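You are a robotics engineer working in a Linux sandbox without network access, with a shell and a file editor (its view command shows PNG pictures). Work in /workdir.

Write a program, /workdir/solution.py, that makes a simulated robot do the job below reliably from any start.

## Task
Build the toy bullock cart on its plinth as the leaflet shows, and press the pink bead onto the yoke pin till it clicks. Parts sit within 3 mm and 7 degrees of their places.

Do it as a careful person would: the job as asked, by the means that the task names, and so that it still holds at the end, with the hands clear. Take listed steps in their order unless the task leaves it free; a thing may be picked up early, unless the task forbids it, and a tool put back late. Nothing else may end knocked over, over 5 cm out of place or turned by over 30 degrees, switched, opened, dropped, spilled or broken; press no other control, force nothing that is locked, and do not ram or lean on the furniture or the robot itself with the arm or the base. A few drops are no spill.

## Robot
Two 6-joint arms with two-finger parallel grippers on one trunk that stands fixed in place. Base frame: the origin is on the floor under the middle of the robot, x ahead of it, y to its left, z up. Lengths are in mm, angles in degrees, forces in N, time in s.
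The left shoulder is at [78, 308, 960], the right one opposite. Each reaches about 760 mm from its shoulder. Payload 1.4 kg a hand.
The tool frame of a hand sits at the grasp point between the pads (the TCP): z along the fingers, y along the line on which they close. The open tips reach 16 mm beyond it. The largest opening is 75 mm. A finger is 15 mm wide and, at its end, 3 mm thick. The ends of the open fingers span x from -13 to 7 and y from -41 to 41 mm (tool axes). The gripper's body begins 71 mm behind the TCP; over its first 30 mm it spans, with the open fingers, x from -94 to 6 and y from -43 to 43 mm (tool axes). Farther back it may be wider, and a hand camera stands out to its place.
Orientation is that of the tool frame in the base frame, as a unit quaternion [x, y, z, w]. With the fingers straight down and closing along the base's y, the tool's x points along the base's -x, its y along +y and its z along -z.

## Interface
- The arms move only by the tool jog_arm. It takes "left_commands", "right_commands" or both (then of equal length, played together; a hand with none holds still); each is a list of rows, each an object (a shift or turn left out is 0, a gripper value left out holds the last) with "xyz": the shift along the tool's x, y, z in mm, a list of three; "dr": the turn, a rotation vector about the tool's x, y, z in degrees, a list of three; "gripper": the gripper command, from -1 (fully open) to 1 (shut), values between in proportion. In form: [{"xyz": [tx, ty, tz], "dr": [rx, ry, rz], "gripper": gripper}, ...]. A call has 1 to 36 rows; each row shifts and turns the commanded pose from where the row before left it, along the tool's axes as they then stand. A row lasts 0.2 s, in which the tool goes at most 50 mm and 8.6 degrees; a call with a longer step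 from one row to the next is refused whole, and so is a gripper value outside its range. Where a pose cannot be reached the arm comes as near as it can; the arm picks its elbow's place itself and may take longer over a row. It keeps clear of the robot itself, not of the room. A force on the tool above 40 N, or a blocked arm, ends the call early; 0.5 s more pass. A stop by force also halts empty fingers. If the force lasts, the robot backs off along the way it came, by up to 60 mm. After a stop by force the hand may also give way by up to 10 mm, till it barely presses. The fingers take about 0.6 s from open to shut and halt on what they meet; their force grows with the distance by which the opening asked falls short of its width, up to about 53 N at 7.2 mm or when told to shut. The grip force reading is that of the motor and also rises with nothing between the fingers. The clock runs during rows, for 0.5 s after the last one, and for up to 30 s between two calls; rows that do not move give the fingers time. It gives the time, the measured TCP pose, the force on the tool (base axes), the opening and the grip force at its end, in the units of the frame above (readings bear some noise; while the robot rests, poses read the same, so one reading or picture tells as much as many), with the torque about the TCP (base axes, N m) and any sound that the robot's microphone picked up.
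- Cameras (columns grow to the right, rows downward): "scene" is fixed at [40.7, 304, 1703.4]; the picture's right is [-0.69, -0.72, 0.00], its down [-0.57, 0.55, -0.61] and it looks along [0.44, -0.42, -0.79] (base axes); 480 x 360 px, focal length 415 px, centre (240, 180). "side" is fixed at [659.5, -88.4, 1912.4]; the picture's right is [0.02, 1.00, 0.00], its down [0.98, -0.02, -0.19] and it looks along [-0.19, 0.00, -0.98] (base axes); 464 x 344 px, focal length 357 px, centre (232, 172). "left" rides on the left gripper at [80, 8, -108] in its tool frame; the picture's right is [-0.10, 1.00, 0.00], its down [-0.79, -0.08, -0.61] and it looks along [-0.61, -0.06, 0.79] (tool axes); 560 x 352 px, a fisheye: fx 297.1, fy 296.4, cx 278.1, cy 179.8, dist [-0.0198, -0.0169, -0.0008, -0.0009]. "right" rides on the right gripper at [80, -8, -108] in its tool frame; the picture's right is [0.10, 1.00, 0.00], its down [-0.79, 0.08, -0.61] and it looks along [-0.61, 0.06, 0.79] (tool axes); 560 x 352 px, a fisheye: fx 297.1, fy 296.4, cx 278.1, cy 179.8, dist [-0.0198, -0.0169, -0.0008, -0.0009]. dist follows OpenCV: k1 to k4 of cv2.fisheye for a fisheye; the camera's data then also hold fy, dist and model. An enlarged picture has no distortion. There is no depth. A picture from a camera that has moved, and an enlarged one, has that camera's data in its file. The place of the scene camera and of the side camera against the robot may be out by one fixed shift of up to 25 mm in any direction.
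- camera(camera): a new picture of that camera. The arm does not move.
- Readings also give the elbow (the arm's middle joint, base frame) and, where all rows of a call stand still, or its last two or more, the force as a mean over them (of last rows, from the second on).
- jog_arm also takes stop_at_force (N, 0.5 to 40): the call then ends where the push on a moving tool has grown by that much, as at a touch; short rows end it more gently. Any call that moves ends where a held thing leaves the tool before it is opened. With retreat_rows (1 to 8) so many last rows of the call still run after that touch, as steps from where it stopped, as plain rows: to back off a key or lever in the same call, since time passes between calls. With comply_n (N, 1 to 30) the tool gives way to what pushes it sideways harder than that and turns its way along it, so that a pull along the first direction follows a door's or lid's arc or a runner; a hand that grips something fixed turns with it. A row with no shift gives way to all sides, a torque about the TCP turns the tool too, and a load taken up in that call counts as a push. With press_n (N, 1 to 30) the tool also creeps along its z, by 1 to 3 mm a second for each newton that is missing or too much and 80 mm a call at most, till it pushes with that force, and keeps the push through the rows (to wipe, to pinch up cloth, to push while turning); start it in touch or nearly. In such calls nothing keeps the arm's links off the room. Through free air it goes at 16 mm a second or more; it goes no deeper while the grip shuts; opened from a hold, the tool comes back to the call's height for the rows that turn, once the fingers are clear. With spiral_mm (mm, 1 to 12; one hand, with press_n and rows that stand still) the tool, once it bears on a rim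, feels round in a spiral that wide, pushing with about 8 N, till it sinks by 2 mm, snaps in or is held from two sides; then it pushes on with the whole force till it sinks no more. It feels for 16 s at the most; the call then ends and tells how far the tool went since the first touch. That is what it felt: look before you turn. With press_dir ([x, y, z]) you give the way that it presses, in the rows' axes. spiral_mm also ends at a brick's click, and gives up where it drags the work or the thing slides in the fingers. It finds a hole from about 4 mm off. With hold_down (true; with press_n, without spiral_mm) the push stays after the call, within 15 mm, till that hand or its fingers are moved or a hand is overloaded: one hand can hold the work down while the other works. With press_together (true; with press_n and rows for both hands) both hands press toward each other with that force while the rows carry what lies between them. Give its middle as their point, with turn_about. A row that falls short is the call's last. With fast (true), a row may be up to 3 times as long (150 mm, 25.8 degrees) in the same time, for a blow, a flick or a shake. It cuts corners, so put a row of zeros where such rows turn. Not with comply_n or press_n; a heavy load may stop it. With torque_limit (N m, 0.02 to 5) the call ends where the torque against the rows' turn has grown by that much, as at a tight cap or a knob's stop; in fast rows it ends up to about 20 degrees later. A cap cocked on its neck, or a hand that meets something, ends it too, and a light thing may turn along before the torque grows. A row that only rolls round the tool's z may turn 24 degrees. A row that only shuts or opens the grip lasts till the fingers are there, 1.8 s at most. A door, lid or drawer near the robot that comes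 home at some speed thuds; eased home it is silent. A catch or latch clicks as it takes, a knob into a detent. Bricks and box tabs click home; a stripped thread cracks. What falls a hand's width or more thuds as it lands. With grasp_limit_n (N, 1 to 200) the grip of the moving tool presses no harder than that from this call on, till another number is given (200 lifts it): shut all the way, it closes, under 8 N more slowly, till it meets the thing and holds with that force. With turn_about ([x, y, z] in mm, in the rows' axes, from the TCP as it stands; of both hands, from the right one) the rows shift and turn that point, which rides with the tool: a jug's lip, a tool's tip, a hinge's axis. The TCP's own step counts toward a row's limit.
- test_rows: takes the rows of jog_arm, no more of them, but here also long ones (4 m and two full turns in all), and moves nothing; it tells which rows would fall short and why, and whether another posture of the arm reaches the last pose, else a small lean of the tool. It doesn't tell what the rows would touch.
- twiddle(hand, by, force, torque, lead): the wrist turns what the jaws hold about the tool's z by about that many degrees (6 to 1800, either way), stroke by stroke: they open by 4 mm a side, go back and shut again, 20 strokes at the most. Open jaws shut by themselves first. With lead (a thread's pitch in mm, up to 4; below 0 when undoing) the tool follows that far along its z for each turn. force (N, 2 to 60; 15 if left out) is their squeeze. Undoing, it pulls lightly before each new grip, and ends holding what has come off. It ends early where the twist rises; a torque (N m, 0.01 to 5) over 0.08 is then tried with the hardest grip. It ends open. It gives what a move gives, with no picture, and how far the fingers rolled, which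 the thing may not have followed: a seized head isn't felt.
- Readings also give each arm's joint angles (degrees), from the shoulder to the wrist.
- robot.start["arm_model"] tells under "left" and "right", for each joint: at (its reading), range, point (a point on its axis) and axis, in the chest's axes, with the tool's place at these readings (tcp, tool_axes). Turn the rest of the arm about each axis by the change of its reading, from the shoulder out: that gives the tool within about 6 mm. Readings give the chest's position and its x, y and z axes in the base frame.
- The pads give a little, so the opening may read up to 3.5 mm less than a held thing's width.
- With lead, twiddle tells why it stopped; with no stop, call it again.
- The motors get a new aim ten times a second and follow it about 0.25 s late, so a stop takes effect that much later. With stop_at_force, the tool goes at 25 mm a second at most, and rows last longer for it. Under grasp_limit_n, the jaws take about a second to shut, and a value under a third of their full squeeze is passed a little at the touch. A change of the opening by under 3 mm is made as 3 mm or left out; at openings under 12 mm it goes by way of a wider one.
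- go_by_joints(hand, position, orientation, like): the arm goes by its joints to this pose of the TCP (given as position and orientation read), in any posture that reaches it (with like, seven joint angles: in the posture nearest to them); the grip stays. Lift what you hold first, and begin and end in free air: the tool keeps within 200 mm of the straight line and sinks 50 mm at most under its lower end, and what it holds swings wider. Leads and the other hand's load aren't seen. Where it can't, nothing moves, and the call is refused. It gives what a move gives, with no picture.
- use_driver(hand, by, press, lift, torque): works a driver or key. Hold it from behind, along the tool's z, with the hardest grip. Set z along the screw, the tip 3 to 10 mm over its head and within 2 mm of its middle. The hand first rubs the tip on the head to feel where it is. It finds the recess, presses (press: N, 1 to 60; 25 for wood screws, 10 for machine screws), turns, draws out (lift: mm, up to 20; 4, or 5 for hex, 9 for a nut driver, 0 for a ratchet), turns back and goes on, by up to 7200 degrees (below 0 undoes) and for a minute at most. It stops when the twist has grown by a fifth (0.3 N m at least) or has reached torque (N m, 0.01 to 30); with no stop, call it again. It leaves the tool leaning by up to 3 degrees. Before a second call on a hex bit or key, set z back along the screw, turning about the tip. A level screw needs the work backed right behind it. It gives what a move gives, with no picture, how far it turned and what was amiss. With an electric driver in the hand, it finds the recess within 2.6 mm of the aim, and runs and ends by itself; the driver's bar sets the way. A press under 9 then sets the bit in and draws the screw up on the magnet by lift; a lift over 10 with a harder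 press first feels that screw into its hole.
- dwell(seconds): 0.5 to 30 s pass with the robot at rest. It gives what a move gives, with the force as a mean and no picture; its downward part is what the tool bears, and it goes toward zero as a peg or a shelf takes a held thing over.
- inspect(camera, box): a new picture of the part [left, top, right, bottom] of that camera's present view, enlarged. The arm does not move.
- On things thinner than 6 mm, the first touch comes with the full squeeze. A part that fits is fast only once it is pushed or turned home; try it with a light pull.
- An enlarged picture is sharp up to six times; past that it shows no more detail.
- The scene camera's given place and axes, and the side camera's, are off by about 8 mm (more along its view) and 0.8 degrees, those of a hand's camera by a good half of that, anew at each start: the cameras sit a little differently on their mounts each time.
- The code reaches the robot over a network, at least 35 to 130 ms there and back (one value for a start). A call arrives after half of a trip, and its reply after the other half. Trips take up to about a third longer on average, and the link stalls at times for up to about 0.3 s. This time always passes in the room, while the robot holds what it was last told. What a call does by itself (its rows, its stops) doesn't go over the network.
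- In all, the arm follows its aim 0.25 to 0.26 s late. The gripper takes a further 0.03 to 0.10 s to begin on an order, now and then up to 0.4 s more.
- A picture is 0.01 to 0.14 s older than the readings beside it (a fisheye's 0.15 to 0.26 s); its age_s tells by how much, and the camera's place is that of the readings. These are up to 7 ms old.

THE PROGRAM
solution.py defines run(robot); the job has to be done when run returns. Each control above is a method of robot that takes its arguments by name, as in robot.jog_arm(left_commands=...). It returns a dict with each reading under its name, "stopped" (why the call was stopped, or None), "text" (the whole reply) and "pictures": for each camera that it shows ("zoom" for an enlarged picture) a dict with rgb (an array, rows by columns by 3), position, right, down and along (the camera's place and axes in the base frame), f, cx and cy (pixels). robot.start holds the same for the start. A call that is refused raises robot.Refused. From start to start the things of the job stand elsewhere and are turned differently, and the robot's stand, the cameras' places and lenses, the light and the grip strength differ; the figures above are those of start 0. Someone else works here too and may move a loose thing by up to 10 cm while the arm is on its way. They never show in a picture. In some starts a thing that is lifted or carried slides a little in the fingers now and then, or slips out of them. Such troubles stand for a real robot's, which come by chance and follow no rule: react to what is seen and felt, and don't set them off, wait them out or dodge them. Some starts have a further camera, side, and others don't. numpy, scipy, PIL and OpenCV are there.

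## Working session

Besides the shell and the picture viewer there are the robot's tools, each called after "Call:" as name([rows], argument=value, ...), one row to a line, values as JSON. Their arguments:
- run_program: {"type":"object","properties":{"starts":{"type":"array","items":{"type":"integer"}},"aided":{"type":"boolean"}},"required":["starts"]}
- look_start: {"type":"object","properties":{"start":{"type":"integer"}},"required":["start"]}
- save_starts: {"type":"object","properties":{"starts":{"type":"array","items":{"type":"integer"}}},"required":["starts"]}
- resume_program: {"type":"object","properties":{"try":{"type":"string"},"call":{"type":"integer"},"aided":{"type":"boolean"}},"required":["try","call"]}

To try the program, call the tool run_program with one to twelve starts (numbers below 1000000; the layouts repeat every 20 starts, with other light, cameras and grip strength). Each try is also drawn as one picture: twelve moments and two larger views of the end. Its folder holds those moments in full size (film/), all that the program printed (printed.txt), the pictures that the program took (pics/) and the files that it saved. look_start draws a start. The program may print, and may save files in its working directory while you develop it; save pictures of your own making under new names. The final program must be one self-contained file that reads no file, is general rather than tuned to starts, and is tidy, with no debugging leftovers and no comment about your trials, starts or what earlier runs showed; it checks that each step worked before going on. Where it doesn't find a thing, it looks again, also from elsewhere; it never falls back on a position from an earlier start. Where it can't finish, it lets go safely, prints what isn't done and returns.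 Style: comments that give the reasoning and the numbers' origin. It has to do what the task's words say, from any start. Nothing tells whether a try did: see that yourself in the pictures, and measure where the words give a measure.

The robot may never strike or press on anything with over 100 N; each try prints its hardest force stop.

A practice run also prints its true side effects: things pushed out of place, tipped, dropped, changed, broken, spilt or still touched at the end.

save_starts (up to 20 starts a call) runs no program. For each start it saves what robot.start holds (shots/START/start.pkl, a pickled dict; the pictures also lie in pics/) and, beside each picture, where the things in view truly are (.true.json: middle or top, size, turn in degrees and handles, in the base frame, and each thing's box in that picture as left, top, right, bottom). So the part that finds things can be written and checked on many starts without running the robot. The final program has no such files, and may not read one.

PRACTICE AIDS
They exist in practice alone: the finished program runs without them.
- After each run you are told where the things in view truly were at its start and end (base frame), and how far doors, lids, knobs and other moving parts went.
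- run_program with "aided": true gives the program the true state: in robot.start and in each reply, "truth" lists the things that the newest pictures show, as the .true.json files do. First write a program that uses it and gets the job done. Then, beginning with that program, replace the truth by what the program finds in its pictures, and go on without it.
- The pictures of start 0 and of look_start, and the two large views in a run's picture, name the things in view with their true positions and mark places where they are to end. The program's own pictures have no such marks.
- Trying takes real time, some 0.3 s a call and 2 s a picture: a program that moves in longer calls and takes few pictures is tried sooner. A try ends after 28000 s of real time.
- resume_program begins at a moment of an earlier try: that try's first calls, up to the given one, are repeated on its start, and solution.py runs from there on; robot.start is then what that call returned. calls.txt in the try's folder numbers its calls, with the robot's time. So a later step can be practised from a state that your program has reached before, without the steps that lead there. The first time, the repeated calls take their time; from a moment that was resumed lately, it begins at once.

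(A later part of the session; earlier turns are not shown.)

```bash
cd /workdir; cat src/e_world.py src/f_arm.py
```

```text
# ---------------------------------------------------------------- the things of the job

class Kind:
    """A shape with the ways in which it comes to rest, each as its own direction that then points up (it may be put
    down in the first few, the steady ones), its number of equal positions about z, and where it can be pinched."""

    ROUND = 24

    def __init__(self, shape, rests, steady=1, folds=1, pinches=(), yaws=np.arange(0, 360, 15)):
        self.shape, self.pinches, self.grasps = shape, pinches, None
        self.copies = turn(Z, np.arange(folds) * 2 * np.pi / folds)
        rests = [inverse(along(up)) if abs(unit(up)[2]) < 1 else turn(X, np.arccos(up[2])) for up in rests]
        turns = [turn(Z, DEG * yaws[:1 if folds == self.ROUND and abs(rest[2, 2]) > 0.999 else None]) @ rest for rest in rests]
        self.turns, self.steady_turns = np.vstack(turns), np.vstack([some[::2] for some in turns[:steady]])


def lying(degrees):
    """The upward direction of a turned part that lies with its top end raised by that angle."""
    return np.cos(degrees * DEG), 0, np.sin(degrees * DEG)


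def pinches_round(axis, point, across, cost=0.0):
    """Pinches (point, line of closing, cost) all round a turned stretch."""
    return [(point, turn(axis, angle * DEG)[:3, :3] @ across, cost) for angle in range(0, 180, 15)]


def bar_pinches(places, height):
    """A bar is best held by two faces; if the arm can't reach so, two opposite edges will do."""
    return [((x, 0, height / 2), (0, np.cos(angle * DEG), np.sin(angle * DEG)), cost + extra) for x, cost in places
            for angle, extra in ((0, 0), (90, 0), (20, 5), (-20, 5), (32, 5), (-32, 5))]


def make_kinds():
    askew, bar, endless = np.arange(-18, 19, 6), [Z, Y, -Y, -Z], Kind.ROUND

    def turned(shape, rests, steady, *heights):
        return Kind(shape, rests, steady, endless, [((0, 0, z), Y, cost) for z, cost in heights])

    return {
        'leaflet': Kind(leaflet_shape(), [Z], yaws=askew),
        'left tray': Kind(left_tray_shape(), [Z], yaws=askew),
        'right tray': Kind(right_tray_shape(), [Z], yaws=askew),
        'plinth': Kind(plinth_shape(), [Z], 1, 1, pinches_round(Z, (BED_X + PEG_X, 0, 61), Y), np.arange(0, 360, 10)),
        'bullock': Kind(bullock_shape(), [Z, Y, -Y, (-0.79, 0, 0.62)], 3, 1,
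                        [pinch for x in (-12, -3, 8) for pinch in pinches_round(X, (x, 0, BACK), Y)]),
        'bed': Kind(bed_shape(), [(-0.09, 0, 1), Z, -Z], 1, 1, [((x, 0, DECK / 2), Y, 0) for x in (-20, 20)]
                    + [pinch for y in (-46, 46) for pinch in pinches_round(Y, (0, y, AXLE_Z), X, 3)]),
        'wheel': Kind(wheel_shape(), [lying(80), lying(-80), X], 2, endless, [((37, 0, 0), Z, 0)]),
        'linchpin': turned(linchpin_shape(), [lying(0), Z, -Z, lying(22)], 1, (9, 0)),
        'driver': turned(driver_shape(), [lying(0), Z, -Z], 1, (57.5, 0.3), (31, 0), (9, 0.5)),
        'churn': turned(churn_shape(), [lying(-8), Z, -Z, lying(28)], 1, (42.5, 0), (14.5, 0.3)),
        'red stake': turned(stake_shape('red'), [lying(0), Z], 1, (34, 0), (22, 0.2)),
        'yellow stake': turned(stake_shape('yellow'), [lying(0), Z], 1, (34, 0), (22, 0.2)),
        'rail': Kind(rail_shape(), bar, 3, 2, bar_pinches([(0, 0), (14, 0.5)], 8)),
        'yoke': Kind(yoke_shape(), bar, 3, 2, bar_pinches([(17, 0), (22, 0.5)], 6.7)),
        'bead': turned(bead_shape(), [lying(0), Z], 2, (9.5, 0)),
    }


class Thing(Node):
    def __init__(self, world, name):
        self.kind = world.kinds[name]
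        super().__init__(world, name, self.kind.shape)
        self.homes = []         # (tray, pose on it): where such a part is kept
        self.checked = True     # false while its pose is only a guess from afar


class World(Belief):
    """All things on the table, and how they are found in pictures."""

    SURE = 0.5      # outlines that fit have 0.6 to 0.9 of their edges found, false ones under 0.4

    def __init__(self):
        super().__init__()
        self.kinds = make_kinds()
        self.table = Node(self, 'table')
        self.leaflet, self.left_tray, self.right_tray, self.plinth = (
            Thing(self, name) for name in ('leaflet', 'left tray', 'right tray', 'plinth'))

        left, right, across = self.left_tray, self.right_tray, turn(Z, -90 * DEG)
        self.parts = []
        for name, tray, pose in (
                [('bed', left, shift(BED_AT) @ across)]
                + [('wheel', left, shift(place) @ along(X)) for place in WHEELS_AT]
                + [('red stake' if 0 < k < 5 else 'yellow stake', right, shift(place)) for k, place in enumerate(STAKES_AT)]
                + [('rail', right, shift(place) @ across) for place in RAILS_AT] + [('yoke', right, shift(YOKE_AT) @ across)]):
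            self.parts.append(Thing(self, name))
            self.parts[-1].homes = [(tray, pose)]
        self.racked = list(self.parts)
        for name, tray, holes in (('bullock', None, []), ('bullock', None, []), ('driver', right, RIGHT_HOLES),
                                  ('churn', right, RIGHT_HOLES), ('bead', None, []), ('linchpin', left, LEFT_HOLES),
                                  ('linchpin', left, LEFT_HOLES)):
            self.parts.append(Thing(self, name))
            self.parts[-1].homes = [(tray, shift(*hole, 0)) for hole in holes]

    def named(self, name):
        return [part for part in self.parts if part.name == name]

    def forget(self, thing):
        self.scenery = [other for other in self.scenery if not other.rides_on(thing)]

    def ground(self, points):
        """The height of what lies under the points: table, tray or plinth."""
        height = np.full(points.shape[:-1], float(TABLE_TOP))
        for slab, half, top in ((self.left_tray, TRAY_HALF, TRAY_HEIGHT), (self.right_tray, TRAY_HALF, TRAY_HEIGHT),
                                (self.plinth, PLINTH_HALF, SLAB)):
            if slab in self.scenery:
                height[np.all(abs(carry(inverse(slab.pose()), points)[..., :2]) < half, -1)] = TABLE_TOP + top
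        return height

    def settle(self, shape, poses):
        """The poses, raised or lowered till the shape just touches the ground."""
        points = carry(poses, shape.extremes)
        ground = TABLE_TOP if shape.reach > 140 else self.ground(points)
        return shift((ground - points[..., 2]).max(-1)[..., None] * Z) @ poses

    def on_table(self, points, margin=0):
        """Whether the points lie over the table, at least that far from its edges."""
        low, high = self.table.shape.points.min(0) + margin, self.table.shape.points.max(0) - margin
        points = carry(inverse(self.table.pose()), points)
        return np.all(((points > low) & (points < high))[..., :2], -1)

    def see_table(self, pictures):
        """Takes the rectangle round all large blue patches before the robot for the table; its near edge sets the direction."""
        points = []
        for picture in pictures:
            hue = opponent(picture.reduced(2).rgb)[..., 1:]
            blue = cv2.morphologyEx(np.uint8(np.all((hue < (-0.05, -0.07)) & (hue > -0.5), -1)), cv2.MORPH_OPEN, np.ones((5, 5)))
            _, labels, sizes, _ = cv2.connectedComponentsWithStats(blue)
            for label in np.flatnonzero(sizes[1:, 4] > 0.02 * blue.size):
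                patch = picture.level_points(2 * np.argwhere(labels == label + 1)[:, ::-1] + 0.5, TABLE_TOP)
                if np.mean(np.all(abs(patch[:, :2] - (600, 0)) < (250, 500), 1)) > 0.1:
                    points.append(patch)
        points = np.vstack(points)
        points = points[(abs(points[:, 0] - 550) < 350) & (abs(points[:, 1]) < 900)]
        poses = shift(0, -50, TABLE_TOP) @ turn(Z, np.arange(-10, 10, 0.5) * DEG)
        points = carry(inverse(poses), points[ConvexHull(points[:, :2]).vertices])
        best = np.argmax(points[..., 0].min(1))
        (near, right, _), left = points[best].min(0), points[best, :, 1].max()
        self.table.shape = Shape([box('table', (near, near + 900), (right, left), (-1, 0))], 50, 100)
        self.place(self.table, None, poses[best], 0, 0)

    def place(self, thing, parent, local, degrees, mm):
        """Enters a thing as found there; a tray comes with what is racked on it."""
        thing.put(parent, local, degrees, mm)
        self.forget(thing)
        self.scenery.append(thing)
        for part in self.racked:
            if part.homes[0][0] is thing:
                self.place(part, *part.homes[0], 1.5, np.array([1.2, 1.2, 0.4]))

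    def try_out(self, thing, odds, parent, local):
        """Enters a thing at a guessed pose and fits it to the picture. Returns the share of its edges found."""
        picture, large = odds.picture, thing.shape.reach > 140
        if parent is not None:
            self.place(thing, parent, local, 2, np.array([0.5, 0.5, 0.3]))
        elif large:
            self.place(thing, None, local, np.array([0.1, 0.1, 8]), np.array([40, 40, 0.1]))
        else:
            # Near the edge of a tray it may well lean on that edge.
            uneven = np.ptp(self.ground(thing.shape.reach * SPREAD_OUT + carry(local, thing.shape.middle))) > 0
            self.place(thing, None, local, np.array([14, 14, 20] if uneven else [4, 4, 20]), np.array([25, 25, 5 if uneven else 1.2]))
        group = [other for other in self.scenery if other.rides_on(thing)]
        pixels = thing.shape.reach * picture.focal / picture.project(thing.middle())[1]
        moved = np.zeros(len(self.spread))
        for size in [size for size in (4, 2) if pixels > 25 * size]:
            moved = self.fit(picture.reduced(size), group, self.spread, moved, [(4, 3, 2.5, 2), (2.5, 2, 1.5)], 150)[0]
        _, self.spread, edges = self.fit(picture, group, self.spread, moved, [(3, 2.5, 2), (2, 1.5, 1.2)], 250)
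        return sum(e.support * e.worth.sum() for e in edges) / (sum(e.worth.sum() for e in edges) + 2)

    def find(self, thing, all_odds, allowed):
        """Seeks a thing in these pictures, at the allowed points, and enters it if it is there."""
        shape, guesses = thing.shape, []
        for odds in all_odds:
            for seed in odds.seeds(shape, allowed, 2 if shape.reach > 140 else 5):
                guesses += [(score, odds, None, pose) for score, pose in odds.best_poses(
                    shape, thing.kind.turns, seed, lambda poses: self.settle(shape, poses), 3)]
            guesses += [(1.2 * odds.score(shape, (tray.pose() @ pose)[None], 1)[0], odds, tray, pose) for tray, pose in thing.homes
                        if tray in self.scenery and allowed((tray.pose() @ pose)[:3, 3])]
        before, best = self.remember(), (0, None)
        for score, odds, parent, local in sorted(guesses, key=lambda guess: -guess[0])[:6]:
            if score > best[0]:
                support = self.try_out(thing, odds, parent, local)
                merit = odds.score(shape, thing.pose()[None], 0.5)[0] * support ** 3
                DEBUG.append((thing.name, score, support, merit, thing.middle()))
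                if support > 0.8 * self.SURE and merit > max(best[0], 0.06 * np.median([shape.face(way)[2] for way in (50, 100, 150)])):
                    best = merit, self.remember()
                self.restore(before)
        if best[0] > 0:
            self.restore(best[1])
            for odds in all_odds:
                odds.add([other for other in self.scenery if other.rides_on(thing)])
        return best[0] > 0


DEBUG = []


# ---------------------------------------------------------------- the arms
# Joints: heading, shoulder, elbow, wrist pitch, wrist yaw, roll. The lengths are those of the robot's arm model.

UPPER_ARM, FOREARM, WRIST, TOOL = (0, 0, 264), (-60, 0, 245), (0, 0, 74), (44, 0, 166.3)
JOINT_AXES, LINKS = (Z, Y, Y, Y, -X, Z), ((20, 0, 0), UPPER_ARM, FOREARM, WRIST, (0, 0, 0), TOOL)
# The stops, less a margin. With the elbow straighter than this the hand sways for seconds, unseen by the readings.
LOWEST, HIGHEST = np.array([-120, -60, 36, -85, -80, -115]) * DEG, np.array([120, 110, 165, 85, 80, 115]) * DEG
# Friction holds a joint till its command is this far below its reading, or by BAND more above that.
SLACK, BAND = np.array([-0.25, -2.0, -0.6, -0.5, -0.55, -0.5]) * DEG, np.array([0.5, 3.2, 1.2, 1.0, 1.1, 1.0]) * DEG
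OPEN = 75


def link_poses(side, joints):
    """The frames at the shoulder, elbow, wrist pitch, wrist centre (twice) and TCP."""
    pose, poses = shift(60, 300 * side, 960), []
    for axis, link, angle in zip(JOINT_AXES, LINKS, np.moveaxis(joints, -1, 0)):
        pose = pose @ turn(axis, angle) @ shift(link)
        poses.append(pose)
    return poses


def joints_for(side, poses):
    """The joint angles that give these TCP poses, with the elbow up; NaN beyond the arm's reach."""
    x, y, z = np.moveaxis(poses[..., :3, :3], (-1, -2), (0, 1))
    wrist = TOOL[0] * -x + TOOL[2] * -z + np.moveaxis(poses[..., :3, 3] - (60, 300 * side, 960), -1, 0)
    heading = np.arctan2(wrist[1], wrist[0])
    cos, sin = np.cos(heading), np.sin(heading)
    pitch = np.arctan2(cos * z[0] + sin * z[1], z[2]) % (2 * np.pi)
    yaw = np.arcsin(np.clip(cos * z[1] - sin * z[0], -1, 1))
    roll = np.arctan2(cos * x[1] - sin * x[0], cos * y[1] - sin * y[0])
    out = np.hypot(wrist[0], wrist[1]) - LINKS[0][0] - WRIST[2] * np.sin(pitch)
    up, upper, fore = wrist[2] - WRIST[2] * np.cos(pitch), UPPER_ARM[2], np.linalg.norm(FOREARM)
    bend = (out ** 2 + up ** 2 - upper ** 2 - fore ** 2) / (2 * upper * fore)
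    bend = np.arccos(np.where(abs(bend) < 1, bend, np.nan))
    shoulder = np.arctan2(out, up) - np.arctan2(fore * np.sin(bend), upper + fore * np.cos(bend))
    elbow = bend - np.arctan2(FOREARM[0], FOREARM[2])
    return np.stack([heading, shoulder, elbow, pitch - shoulder - elbow, yaw, roll], -1)


def strain(joints):
    """The cost of a posture: 0 well within the joints' ranges, rising toward their ends, infinite beyond."""
    room = np.minimum(joints - LOWEST, HIGHEST - joints) / DEG
    cost = np.sum(np.clip(1 - room / (10, 10, 22, 12, 20, 14), 0, 1) ** 2, -1)
    return np.where(np.all(room > 0, -1), 4 * cost, np.inf)


def camera_pose(data):
    axes = np.c_[data['right'], data['down'], data['along']]
    return frame(Rotation.from_matrix(axes).as_matrix(), data['position'])


class Camera(Node):
    """A camera; its given place is off by a little that stays the same throughout."""

    def __init__(self, world, robot, name, hand=None):
        super().__init__(world, name)
        self.robot, self.hand, self.lens = robot, hand, robot.start['pictures'][name]
        self.mount = camera_pose(self.lens) if hand is None else inverse(hand.reading) @ camera_pose(self.lens)
        self.put(hand, self.mount, *((0.8, 16) if hand is None else (0.5, 3.5)))

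    def zoom(self, points):
        """An enlarged picture that holds these points, as far as they are in view."""
        lens, size = self.lens, np.array(self.lens['rgb'].shape[1::-1])
        seen = carry(inverse(self.pose()), points)
        off_axis = np.minimum(angle_between(seen, Z), 80 * DEG)[:, None]
        pixels = (lens['cx'], lens['cy']) + lens['f'] * unit(seen[:, :2]) * (off_axis if 'dist' in lens else np.tan(off_axis))
        low, high = np.clip(pixels.min(0), 0, size), np.clip(pixels.max(0), 0, size)
        half = np.maximum((high - low) / 2, size / 12)          # it is sharp up to six times
        middle = np.clip((low + high) / 2, half, size - half)
        data = self.robot.inspect(camera=self.name, box=[int(v) for v in (*middle - half, *middle + half)])['pictures']['zoom']
        if self.hand is not None:
            self.hand.read(camera_pose(data) @ inverse(self.mount))       # finer than the rounded readings
        return Picture(data, self)


class Hand(Node):
    """An arm. Its node is the true tool frame: the reading, turned and shifted about the TCP (in base axes) by an
    error of which one part lasts and one part wanders as the arm moves."""

    LASTING, WANDERING = np.repeat([3.5 * DEG, 6], 3), np.repeat([1.1 * DEG, 3.5], 3)
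    SETTLE = 2      # rows of rest after a move; before that the hand still swings and pictures lag

    def __init__(self, world, robot, name):
        super().__init__(world, name, size=12)
        self.robot, self.side, self.held = robot, 1 if name == 'left' else -1, None
        self.errors, self.reading = np.zeros(12), None
        world.spread[self.slots, self.slots] = np.diag(np.r_[self.LASTING, self.WANDERING] ** 2)
        self.fingers = [Node(world, 'finger', finger_shape(side), 0) for side in (1, -1)]
        palm = Node(world, 'palm', palm_shape(), 0)
        self.limbs = [Node(world, 'limb', Shape([rod('unknown', -np.array(link), (0, 0, 0), 50)], 30, 30), 0) for link in LINKS[1:4]]
        for node in self.fingers + [palm]:
            node.parent = self
        self.body = self.fingers + [palm] + self.limbs
        world.scenery += self.body
        self.take_in(robot.start)
        self.camera = Camera(world, robot, name, self)
        self.aim, self.slack = self.joints.copy(), SLACK.copy()

    def motion(self):
        motion = np.zeros((6, len(self.belief.spread)))
        motion[:, self.slots] = np.tile(adjoint(shift(self.local[:3, 3])), 2)
        return motion

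    def correct(self, step):
        self.errors = self.errors + step
        self.local = self.true_pose(self.reading)

    def true_pose(self, reading, sign=1):
        """The true pose at a reading, or with sign -1 the reading at a true pose."""
        error = sign * (self.errors[:6] + self.errors[6:])
        return frame(turn(error[:3])[:3, :3] @ reading[..., :3, :3], reading[..., :3, 3] + error[3:])

    def joints_for(self, poses):
        return joints_for(self.side, self.true_pose(poses, -1))

    def read(self, reading):
        """Takes a new reading of the pose. The wandering error is renewed over some 200 mm of travel."""
        if self.reading is not None:
            step = inverse(self.reading) @ reading
            keep = np.exp(-(np.linalg.norm(step[:3, 3]) + 200 * np.linalg.norm(rotvec(step))) / 200)
            slots, spread = slice(self.slots.start + 6, self.slots.stop), self.belief.spread
            spread[slots] *= keep
            spread[:, slots] *= keep
            spread[slots, slots] += np.diag(self.WANDERING ** 2 * (1 - keep ** 2))
            self.errors = self.errors * np.repeat([1, keep], 6)
        self.reading, self.local = reading, self.true_pose(reading)

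    def take_in(self, reply):
        self.read(frame(Rotation.from_quat(reply[self.name + '_orientation']).as_matrix(), reply[self.name + '_position']))
        heading, shoulder, _, elbow, pitch, yaw, roll = np.array(reply[self.name + '_joint angles']) * DEG
        rounded = np.array([-self.side * heading, shoulder, elbow, pitch, self.side * (yaw - 90 * DEG), -self.side * roll])
        fine = joints_for(self.side, self.reading)
        self.joints = fine if np.all(abs(fine - rounded) < 0.5 * DEG) else rounded
        self.width, self.force = reply[self.name + '_grip_width'], np.array(reply[self.name + '_ft_force'])
        for finger, side in zip(self.fingers, (1, -1)):
            finger.local = shift(0, side * self.width / 2, 0)
        for limb, pose in zip(self.limbs, link_poses(self.side, self.joints)[1:]):
            limb.local = pose

    def rows(self, aims, pace=1.0):
        """Rows that take the command through these postures, straight in the joints."""
        rows, last = [], self.aim
        for aim in aims:
            for count in itertools.count(1):
                poses = link_poses(self.side, np.linspace(last, aim, count + 1))[-1]
                moves = inverse(poses[:-1]) @ poses[1:]
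                shifts, turns = moves[:, :3, 3], rotvec(moves) / DEG
                if max(np.linalg.norm(shifts, axis=1).max() / 48, np.linalg.norm(turns, axis=1).max() / 8.4) < pace:
                    break
            rows += [{'xyz': xyz, 'dr': dr} for xyz, dr in zip(shifts.tolist(), turns.tolist())]
            last = aim
        return rows

    def send(self, rows, **options):
        """Plays rows; tells why they were stopped, if they were."""
        for first in range(0, len(rows), 36):
            self.reply = self.robot.jog_arm(**{self.name + '_commands': rows[first:first + 36]}, **options)
            self.take_in(self.reply)
            if self.reply['stopped']:
                self.aim = self.joints + self.slack + BAND / 2
                return self.reply['stopped']

    def follow(self, path, pace=1.0, opening=None, free=True):
        """Goes through these postures. Each joint's command leads by what friction takes in its direction;
        that lead is taken up before each stretch, so that the joints start together."""
        aims, aim, last, ways = [], self.aim, self.joints, np.zeros(6)
        for joints in path:
            moves = abs(joints - last) > 0.03 * DEG
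            ways = np.where(moves, np.sign(joints - last), ways)
            lead = np.where(moves, self.slack + BAND * (ways > 0), np.clip(aim - last, self.slack, self.slack + BAND))
            if pace < 1 and np.any(abs(last + lead - aim) > 0.3 * DEG):
                aims.append(last + lead)
            aim, last = joints + lead, joints
            aims.append(aim)
        rows = self.rows(aims, pace) + [{} for _ in range(self.SETTLE)]
        if opening is not None:
            rows[0]['gripper'] = 1 - 2 * opening / OPEN
        self.aim = aim
        stopped = self.send(rows)
        if free and not stopped:
            seen = np.where(ways != 0, aim - self.joints - BAND * (ways > 0), self.slack)
            self.slack = np.clip(seen, SLACK - BAND / 2, SLACK + BAND / 2)
        return stopped

    def slide(self, *poses, pace=0.6, **options):
        """Goes to true poses in straight lines. Tells why it didn't get there, if it didn't."""
        path, last = [], self.pose()
        for pose in poses:
            count = int(np.linalg.norm(pose[:3, 3] - last[:3, 3]) / 30) + 1
            shares = np.arange(1, count + 1) / count
            path += list(self.joints_for(shift(np.outer(shares, pose[:3, 3] - last[:3, 3])) @ last
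                                         @ turn(rotvec(inverse(last) @ pose), shares)))
            last = pose
        # Planning keeps a margin that may be used up here.
        if not np.all((np.array(path) > LOWEST - (3, 3, 8, 3, 6, 3) * np.array(DEG)) & (np.array(path) < HIGHEST + 3 * DEG)):
            return 'out of reach'
        return self.follow(path, pace, **options)

    def grip(self, opening):
        self.send([{'gripper': 1 - 2 * opening / OPEN}, {}])
```

```bash
cd /workdir; cat src/g_plan.py src/h_move.py
```

```text
# ---------------------------------------------------------------- planning grasps and ways

class Grasps:
    """All ways to hold a kind of part: tool poses in its frame (grasps, symmetric copies), widths and costs."""

    def __init__(self, kind):
        points, found = kind.shape.points, []
        for point, closing, cost in kind.pinches:
            for side in (1, -1)[:1 if len(kind.copies) == Kind.ROUND and closing[2] == 0 else 2]:
                across = along(side * np.array(closing), point) @ turn(X, 90 * DEG)
                x, y, z = carry(inverse(across), points).T
                width = 2 * abs(y[(np.hypot(x, z) < 4) & (abs(y) < OPEN / 2)]).max()
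                if cost >= 5:       # by two edges
                    width = 2 * abs(y[np.hypot(x, z) < 7]).max()
                near = points[abs(y) > width / 2 - 0.5]
                for angle, depth in itertools.product(range(0, 360, 12), (3, 8, 11.5)):
                    tool = across @ turn(Y, angle * DEG) @ shift(0, 0, -depth)
                    if self.fits(carry(inverse(tool), near), width) and carry(inverse(tool), kind.shape.extremes)[:, 2].min() > -62:
                        found.append((tool, width, cost + 0.8 * (depth / 11.5) ** 4, depth))
        tools, self.widths, self.costs, self.depths = map(np.array, zip(*found))
        self.tools = kind.copies @ tools[:, None]

    @staticmethod
    def fits(points, width):
        """Whether fingers that close to that width meet the part nowhere but at the pinch."""
        x, y, z = points.T
        back, front, inner, outer = finger_spans(z)
        gap = abs(y) - width / 2
        return not np.any((z < 17.5) & (x > back - 1.5) & (x < front + 1.5) & (gap > inner + 0.7) & (gap < outer + 8))


def hand_balls():
    """Balls (x, y, z, radius, finger) that cover the hand, with margins that grow away from the fingertips."""
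    balls, z = [], 14.0
    while z > -70:
        back, front, _, outer = finger_spans(z)
        radius = max(2, 0.5 * outer)
        balls += [(x, side * (outer - radius), z, radius + 0.5 + 0.05 * (16 - z), side) for side in (1, -1)
                  for x in np.linspace(back + radius, front - radius, int((front - back) / radius / 1.9) + 1)]
        z -= 1.7 * radius
    balls += [(x, y, -83, 19, 0) for x in (-84, -57, -30, -3) for y in (-39, -13, 13, 39)]
    balls += [(-44, 0, z, 38, 0) for z in (-110, -135)] + [(-44, 0, -166, 54, 0)]
    balls += [(x, 0, -119, 17, 0) for x in (10, 32, 54)] + [(x, y, -114, 21, 0) for x in (72, 84) for y in (-6, 6)]
    return np.array(balls)


HAND_BALLS = hand_balls()
CHEST_FRONT, CHEST_TOP = 125, 965


def arm_balls(side, joints, openings):
    """Centres and radii of the balls of the hand and the forearm, in each of these postures."""
    poses = link_poses(side, joints)
    centres = HAND_BALLS[:, :3] + np.asarray(openings)[..., None, None] / 2 * HAND_BALLS[:, 4:] * Y
    elbow, wrist = poses[1][:, None, :3, 3], poses[2][:, None, :3, 3]
    forearm = wrist + np.linspace(0, 1, 6)[:, None] * (elbow - wrist)
    return np.hstack([carry(poses[-1], centres), forearm]), np.r_[HAND_BALLS[:, 3], np.full(6, 55)]


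class Room:
    """Tells how far an arm stays from the things on the table, from the table and from the robot's chest."""

    FAR = 30

    def __init__(self, world, without=None):
        self.world = world
        things = [thing for thing in world.scenery if isinstance(thing, Thing) and not thing.rides_on(without)]
        self.tree = cKDTree(np.vstack([np.zeros((1, 3))] + [carry(thing.pose(), thing.shape.points) for thing in things]))

    def gaps(self, centres, radii):
        gaps = np.minimum(centres[..., 2] - TABLE_TOP, np.maximum(centres[..., 0] - CHEST_FRONT, centres[..., 2] - CHEST_TOP))
        for these in radii < 8, (radii >= 8) & (radii < 25), radii >= 25:
            if these.any():
                distances = self.tree.query(centres[:, these], distance_upper_bound=radii[these].max() + self.FAR)[0]
                gaps[:, these] = np.minimum(gaps[:, these], distances)
        return np.minimum((gaps - radii).min(1), self.FAR)

    def arm_gaps(self, hand, joints, openings):
        return self.gaps(*arm_balls(hand.side, joints, openings))

    def costs(self, hand, tools, openings, lift, exact=True):
        """The cost of taking or leaving a part with the tool at each of these poses: the open hand comes or goes
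        along its z, the part along the lift. If not exact, only the ground is reckoned with."""
        costs = np.full(len(tools), np.inf)
        tips = carry(tools, np.array([(x, y, 15) for x in (-6, 6) for y in (-1, 1)]) * np.c_[np.ones(len(tools)), openings / 2 + 2,
                                                                                       np.ones(len(tools))][:, None])
        index = np.flatnonzero((tools[:, 2, 2] < 0.1) & (tips[..., 2].min(1) > TABLE_TOP))
        joints = hand.joints_for(tools[index])
        index, joints = index[np.isfinite(strain(joints))], joints[np.isfinite(strain(joints))]
        postures = [joints, hand.joints_for(tools[index] @ shift(-BACK_OFF * Z)), hand.joints_for(shift(lift) @ tools[index])]
        lean = angle_between(tools[index, :3, 2], -Z) / (50 * DEG)
        costs[index] = np.max([strain(joints) for joints in postures], 0) + lean ** 2
        keep = np.isfinite(costs[index])
        postures.insert(1, (postures[0] + postures[1]) / 2)
        for joints in postures if exact else postures[:1]:
            these = index[keep]
            if len(these):
                centres, radii = arm_balls(hand.side, joints[keep], openings[these])
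                gaps = self.gaps(centres, radii) if exact else (centres[..., 2] - self.world.ground(centres) - radii).min(1)
                costs[these] += np.where(gaps > 0, (4 if joints is postures[0] else 1) * np.exp(-gaps / 3), np.inf)
                keep = np.isfinite(costs[index])
        return costs


BACK_OFF = 45       # how far from a grasp the open hand waits


class Station:
    """A pose in which a part rests: on the ground (no base), or fitted to a base along the entry, that deep."""

    def __init__(self, base, local, entry=Z, depth=0.0):
        self.base, self.local, self.entry, self.depth = base, local, np.array(entry, float), depth

    def pose(self):
        return self.local if self.base is None else self.base.pose() @ self.local

    def way_out(self):
        return self.entry if self.base is None else self.base.pose()[:3, :3] @ self.entry

    def lift(self):
        return (self.depth + 22) * self.way_out()


class Route:
    """The cheapest way to bring a part to one of its goals, if need be by putting it down and taking it anew."""

    REGRASP = 7

    def __init__(self, world, hands, part, goals, spare):
        self.world, self.hands, self.part, self.goals, self.spare = world, hands, part, goals, spare
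        self.room = Room(world, part)
        if part.kind.grasps is None:
            part.kind.grasps = Grasps(part.kind)
        self.grasps, self.stations = part.kind.grasps, list(goals)
        self.tables, self.exact = [self.table(goal, True).min(-1) for goal in goals], set(range(len(goals)))

    def opening(self, width, station):
        """Fingers that leave a fitted part open less than those that come for a loose one."""
        return np.clip(width + (7 if station in self.goals else self.spare), 13, OPEN)

    def table(self, station, exact):
        """Costs by hand, grasp and symmetric copy."""
        tools, shape = (station.pose() @ self.grasps.tools).reshape(-1, 4, 4), self.grasps.tools.shape[:2]
        openings = self.opening(np.repeat(self.grasps.widths, shape[1]), station)
        return np.array([self.room.costs(hand, tools, openings, station.lift(), exact).reshape(shape) + self.grasps.costs[:, None] / 2
                         for hand in self.hands])

    def spots(self):
        """Free, level places within easy reach, with the part in all its steady poses; and the free holes made for it."""
        world, shape = self.world, self.part.shape
        grid = np.array([(x, y, 0.0) for x in range(260, 580, 15) for y in range(-600, 600, 15)])
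        rims = world.ground(grid[:, None] + (shape.reach + 8) * SPREAD_OUT[::5])
        grid[:, 2] = rims.max(1)
        others = self.room.tree.data[self.room.tree.data[:, 2] > world.ground(self.room.tree.data) + 3]
        free = cKDTree(others[:, :2]).query(grid[:, :2])[0] - shape.reach
        handy = abs(np.hypot(grid[:, 0] - 60, abs(grid[:, 1]) - 300) - 420)
        worth = np.minimum(free, 60) - 0.15 * handy
        worth[(np.ptp(rims, axis=1) > 0) | (free < 12) | ~world.on_table(grid, shape.reach + 30)] = -np.inf
        stations = [Station(tray, pose, Z, -shape.points[:, 2].min()) for tray, pose in self.part.homes
                    if len(self.part.kind.copies) == Kind.ROUND and pose[2, 3] == 0
                    and self.room.tree.query(carry(tray.pose() @ pose, 20 * Z))[0] > 14]
        for side in (1, 1, 1, -1, -1, -1, 0, 0):        # some for each hand, some between them
            here = np.where(side * grid[:, 1] > 0 if side else abs(grid[:, 1]) < 220, worth, -np.inf)
            if here.max() > -np.inf:
                point = grid[here.argmax()]
                worth[np.linalg.norm(grid - point, axis=1) < 90] = -np.inf
                poses = world.settle(shape, shift(point) @ self.part.kind.steady_turns @ shift(-shape.middle))
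                stations += [Station(None, pose) for pose in poses]
        return stations

    def best(self, first_costs):
        """The number of the best next station and the whole cost, given what it costs to get to each station."""
        totals = first_costs(True)
        if totals[:len(self.goals)].min() < self.REGRASP + 2:
            return totals[:len(self.goals)].argmin(), totals[:len(self.goals)].min()
        if len(self.stations) == len(self.goals):
            self.stations += self.spots()
            self.tables += [self.table(station, False).min(-1) for station in self.stations[len(self.goals):]]
        while True:
            tables = np.array(self.tables)
            to_go = np.where(np.arange(len(tables)) < len(self.goals), 0, np.inf)
            for _ in range(3):
                holding = (tables + to_go[:, None, None]).min(0)
                to_go = np.minimum(to_go, (tables + holding).min((1, 2)) + self.REGRASP)
            totals = first_costs(False) + to_go
            chain = [totals.argmin()]
            while chain[-1] >= len(self.goals) and len(chain) < 4:
                chain.append(np.argmin((tables[chain[-1]] + tables).min((1, 2)) + to_go + np.isin(range(len(tables)), chain) * 99))
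            if self.exact.issuperset(chain) or totals.min() == np.inf:
                return chain[0], totals.min()
            for number in set(chain) - self.exact:
                self.tables[number] = self.table(self.stations[number], True).min(-1)
                self.exact.add(number)

    def pick(self, station, penalty):
        """The hand, the grasp's number and its tool pose (in the part's frame) to take the part from where it rests."""
        table = self.table(station, True) + penalty
        number, cost = self.best(lambda _: (table.min(-1) + np.array(self.tables)).min((1, 2)))
        if cost == np.inf:
            return None
        hand, grasp, copy = np.unravel_index(np.argmin(table + self.tables[number][..., None]), table.shape)
        self.cost, self.next = cost, self.stations[number]
        return self.hands[hand], grasp, self.grasps.tools[grasp, copy]

    def put(self, hand):
        """The next station for the part as it really sits in the hand, and the symmetric copy to go for."""
        tools, known = self.part.kind.copies @ inverse(self.part.local), {}

        def costs(number):
            station, exact = self.stations[number], number in self.exact
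            if (number, exact) not in known:
                openings = np.full(len(tools), self.opening(hand.width + 1, station))
                known[number, exact] = self.room.costs(hand, station.pose() @ tools, openings, station.lift(), exact)
            return known[number, exact]

        number, cost = self.best(lambda _: np.array([costs(number).min() for number in range(len(self.stations))]))
        return None if cost == np.inf else (self.stations[number], self.part.kind.copies[costs(number).argmin()])


# ---------------------------------------------------------------- getting about, and looking

class Trouble(Exception):
    """A step didn't go as planned; the message tells what was seen or felt."""


def around(point, radius):
    return point + radius * SPREAD_OUT


class Robot:
    """Both arms and all cameras, with what is known of the things."""

    PARKED = np.array([75, -5, 95, 80, 0, 0]) * DEG       # the left hand up and out to its side

    def __init__(self, robot):
        self.world = World()
        self.hands = [Hand(self.world, robot, name) for name in ('left', 'right')]
        self.cameras = [Camera(self.world, robot, name) for name in ('scene', 'side') if name in robot.start['pictures']]
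        self.not_at = {name: [] for name in self.world.kinds}      # places that looked right from afar, and weren't

    def other(self, hand):
        return self.hands[hand is self.hands[0]]

    def balls(self, hand, joints, opening):
        """The balls that cover an arm and what it holds, in each of these postures."""
        centres, radii = arm_balls(hand.side, joints, np.full(len(joints), opening))
        if hand.held is not None:
            points = hand.held.shape.points
            points = np.vstack([points[(steps(100, 1) * len(points)).astype(int)], hand.held.shape.extremes[::2]])
            centres = np.hstack([centres, carry(link_poses(hand.side, joints)[-1] @ hand.held.local, points)])
            radii = np.r_[radii, np.full(len(points), 2)]
        tools = link_poses(hand.side, joints)[-1]
        return carry(hand.true_pose(tools) @ inverse(tools), centres), radii

    def gaps_between_arms(self, hand, joints):
        other = self.other(hand)
        (mine, radii), (others, other_radii) = self.balls(hand, joints, OPEN), self.balls(other, other.joints[None], other.width)
        some, few = np.flatnonzero((radii > 10) | (np.arange(len(radii)) % 6 == 0)), (other_radii > 10) | (np.arange(len(other_radii)) % 6 == 0)
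        distances = np.linalg.norm(mine[:, some, None] - others[0, few], axis=-1)
        return (distances - radii[some, None] - other_radii[few]).min((1, 2))

    def way_to(self, hand, goal, opening):
        """Postures that lead to the goal clear of all things, by raising the arm at either end if need be."""
        room, best = Room(self.world, hand.held), (-np.inf,)
        for first, last in sorted(itertools.product((0, 6, 13, 22, 34), repeat=2), key=sum):
            path = [hand.joints] + [joints - up * DEG * np.eye(6)[1] for joints, up in ((hand.joints, first), (goal, last)) if up] + [goal]
            joints = np.vstack([np.linspace(a, b, int(abs(b - a).max() / (2 * DEG)) + 2) for a, b in zip(path, path[1:])])
            centres, radii = self.balls(hand, joints, max(opening, hand.width))
            gaps = room.gaps(centres, radii)
            # Near its ends a way can't be clearer than they are.
            travel = np.r_[0, np.cumsum(np.linalg.norm(np.diff(centres[:, 0], axis=0), axis=1))]
            needed = np.minimum(np.minimum(gaps[0] + 0.15 * travel, gaps[-1] + 0.15 * (travel[-1] - travel)), Room.FAR) - 4
            if (gaps - needed).min() > best[0]:
                best = (gaps - needed).min(), path[1:], joints
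            if best[0] >= 0:
                break
        return best[1:]

    def travel(self, hand, goal, opening=None, leeway=45):
        """Takes an arm through free air to a posture; the other arm makes way if it has to."""
        if not np.all(np.isfinite(goal)):
            raise Trouble('the place is out of reach')
        path, joints = self.way_to(hand, goal, hand.width if opening is None else opening)
        if self.gaps_between_arms(hand, joints).min() < min(leeway, self.gaps_between_arms(hand, joints[:1])[0] - 5):
            self.park(self.other(hand))
        stopped = hand.follow(path, opening=opening)
        if stopped:
            raise Trouble(f'the {hand.name} arm was stopped on its way: {stopped}')

    def park(self, hand):
        goal = self.PARKED * (hand.side, 1, 1, 1, 1, 1)
        if abs(goal - hand.joints).max() > 5 * DEG:
            hand.follow(self.way_to(hand, goal, hand.width)[0])

    def seen_share(self, eye, points, without):
        """The share of the points that nothing hides from the eye."""
        shown = [(thing.shape, thing.pose()) for thing in self.world.scenery if thing not in without.body]
        return np.mean(Stage(shown, eye).cast(unit(points - eye))[0] > np.linalg.norm(points - eye, axis=1) - 3)

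    def view(self, hands, points, distances, steep, across=None):
        """Brings the camera of one of these empty hands to where it sees the points, looking down about that
        steeply (degrees) and, if a line of sight is given, across that line. Returns the hand, or None."""
        target, options, room = points.mean(0), [], Room(self.world)
        azimuth, down, roll, distance = (grid.ravel() for grid in np.meshgrid(
            np.arange(-120, 121, 15) * DEG, np.arange(20, 90, 11) * DEG, np.arange(-90, 91, 30) * DEG, distances))
        # The fingers fill one half of the picture, so the target goes into the other half.
        cameras = (shift(target) @ turn(Z, azimuth) @ turn(Y, down + 90 * DEG) @ turn(Z, roll + 90 * DEG)
                   @ shift(-distance[:, None] * Z) @ turn(X, -15 * DEG))
        for hand in hands:
            joints = hand.joints_for(cameras @ inverse(hand.camera.local))
            costs = (strain(joints) + ((down / DEG - steep) / 25) ** 2 + (distance - distances[0]) / 100
                     + np.linalg.norm(joints - hand.joints, axis=1))
            if across is not None:
                costs += 4 * dot(unit(target - cameras[:, :3, 3]), across) ** 2
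            best = np.argsort(np.nan_to_num(costs, nan=np.inf))[:min(300, np.isfinite(costs).sum())]
            if len(best):
                apart = self.gaps_between_arms(hand, joints[best]) > (60 if len(hands) == 1 else -np.inf)
                best = best[apart & (room.gaps(*self.balls(hand, joints[best], OPEN)) > 22)]
                options += [(costs[k], hand, joints[k], cameras[k, :3, 3]) for k in best]
        best = (np.inf, None, None)
        for cost, hand, joints, eye in sorted(options, key=lambda option: option[0])[:60]:
            if cost < best[0]:
                best = min(best, (cost + 8 * (1 - self.seen_share(eye, points, hand)), hand, joints), key=lambda option: option[0])
        if best[1] is not None:
            self.travel(best[1], best[2], OPEN)
        return best[1]

    def look(self, camera, points):
        """Takes a picture of these points and corrects the belief by it."""
        picture = camera.zoom(points)
        fingers = [finger for hand in self.hands for finger in hand.fingers if camera.hand is not None]
        picture.support = self.world.track(picture, [thing for thing in self.world.scenery if isinstance(thing, Thing)] + fingers)
        return picture

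    def allowed(self, thing):
        """Where a thing can be: the trays stand to either side, the leaflet behind."""
        low, high = {'left tray': ((330, 100), (750, 520)), 'right tray': ((330, -550), (750, -130)), 'plinth': ((280, -300), (750, 250)),
                     'leaflet': ((680, -500), (1100, 500))}.get(thing.name, ((200, -750), (850, 750)))

        def allowed(points):
            fine = np.all((points[..., :2] > low) & (points[..., :2] < high), -1)
            for place in self.not_at[thing.name]:
                fine = fine & (np.linalg.norm((points - place)[..., :2], axis=-1) > 18)
            return fine
        return allowed

    def seek_in(self, pictures, things):
        world = self.world
        all_odds = [Odds(picture, world.scenery) for picture in pictures]
        for thing in things:
            if thing not in world.scenery and world.find(thing, all_odds, self.allowed(thing)):
                thing.checked = False
                if thing.shape.reach > 140:
                    for picture in pictures:
                        world.track(picture, [other for other in world.scenery if other.rides_on(thing)])

    @staticmethod
    def patch(x, y, half_x, half_y):
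        return np.array([(x + a, y + b, z) for a in (-half_x, half_x) for b in (-half_y, half_y) for z in (TABLE_TOP, TABLE_TOP + 60)])

    def search(self, things, near=None):
        """Seeks whichever of these things have no known place: with the fixed cameras, then from above with a hand."""
        world = self.world

        def missing():
            return [thing for thing in things if thing not in world.scenery]

        for camera in self.cameras:
            if missing():
                for hand in self.hands:
                    self.park(hand)
                pictures = [self.look(camera, self.patch(520, y, 260, 250)) for y in (-400, -30, 340)]
                if world.table not in world.scenery:
                    wide = camera.zoom(self.patch(620, 0, 400, 700) + 250 * np.outer(np.arange(8) == 7, Z))
                    world.see_table(pictures + [wide])
                    self.seek_in(pictures, [world.left_tray, world.right_tray, world.plinth])
                    self.seek_in([wide], [world.leaflet])
                self.seek_in(pictures, things)
        edge = world.table.pose()[0, 3] + world.table.shape.points[:, 0].min()
        places = [np.array([edge + x, y, TABLE_TOP + 20]) for x in (110, 330) for y in (-480, -240, 0, 240, 480)]
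        while missing() and places:
            first = missing()[0]
            hint = near if near is not None else (500, 350 if first.name in ('linchpin', 'bead') else -450, TABLE_TOP)
            place = places.pop(np.argmin(np.linalg.norm(np.subtract(places, hint), axis=1)))
            hand = self.view(self.hands, around(place + 70 * Z, 1)[:1], (300, 360), 70)
            if hand is not None:
                self.seek_in([self.look(hand.camera, self.patch(*place[:2], 140, 150))], things)
        return not missing()

    def refind(self, thing, picture, radius):
        """Finds a thing anew near its believed place, however it may lie there."""
        world, place, before = self.world, thing.middle(), self.world.remember()
        world.forget(thing)
        thing.checked = world.find(thing, [Odds(picture, world.scenery)],
                                   lambda points: np.linalg.norm((points - place)[..., :2], axis=-1) < radius)
        if not thing.checked:
            world.restore(before)
            return False
        world.scenery += [other for other in before[2] if other.rides_on(thing) and other not in world.scenery]
        return True

    def locate(self, thing):
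        """Makes sure, from near by, where and how a thing lies."""
        for _ in range(5):
            if thing in self.world.scenery and thing.checked:
                return
            if not self.search([thing], None if thing.parent is None and not thing.local[:3, 3].any() else thing.middle()):
                break
            place, reach = thing.middle(), thing.shape.reach
            hand = self.view(self.hands, around(place + reach * Z, 1)[:1], (170 + reach, 240 + reach, 320 + reach), 60)
            if hand is not None and (self.refind(thing, self.look(hand.camera, around(place, reach + 35)), 45)
                                     or self.refind(thing, self.look(hand.camera, around(place, reach + 110)), 140)):
                return
            self.not_at[thing.name].append(place)
            self.world.forget(thing)
        raise Trouble(f'the {thing.name} is nowhere to be seen')
```

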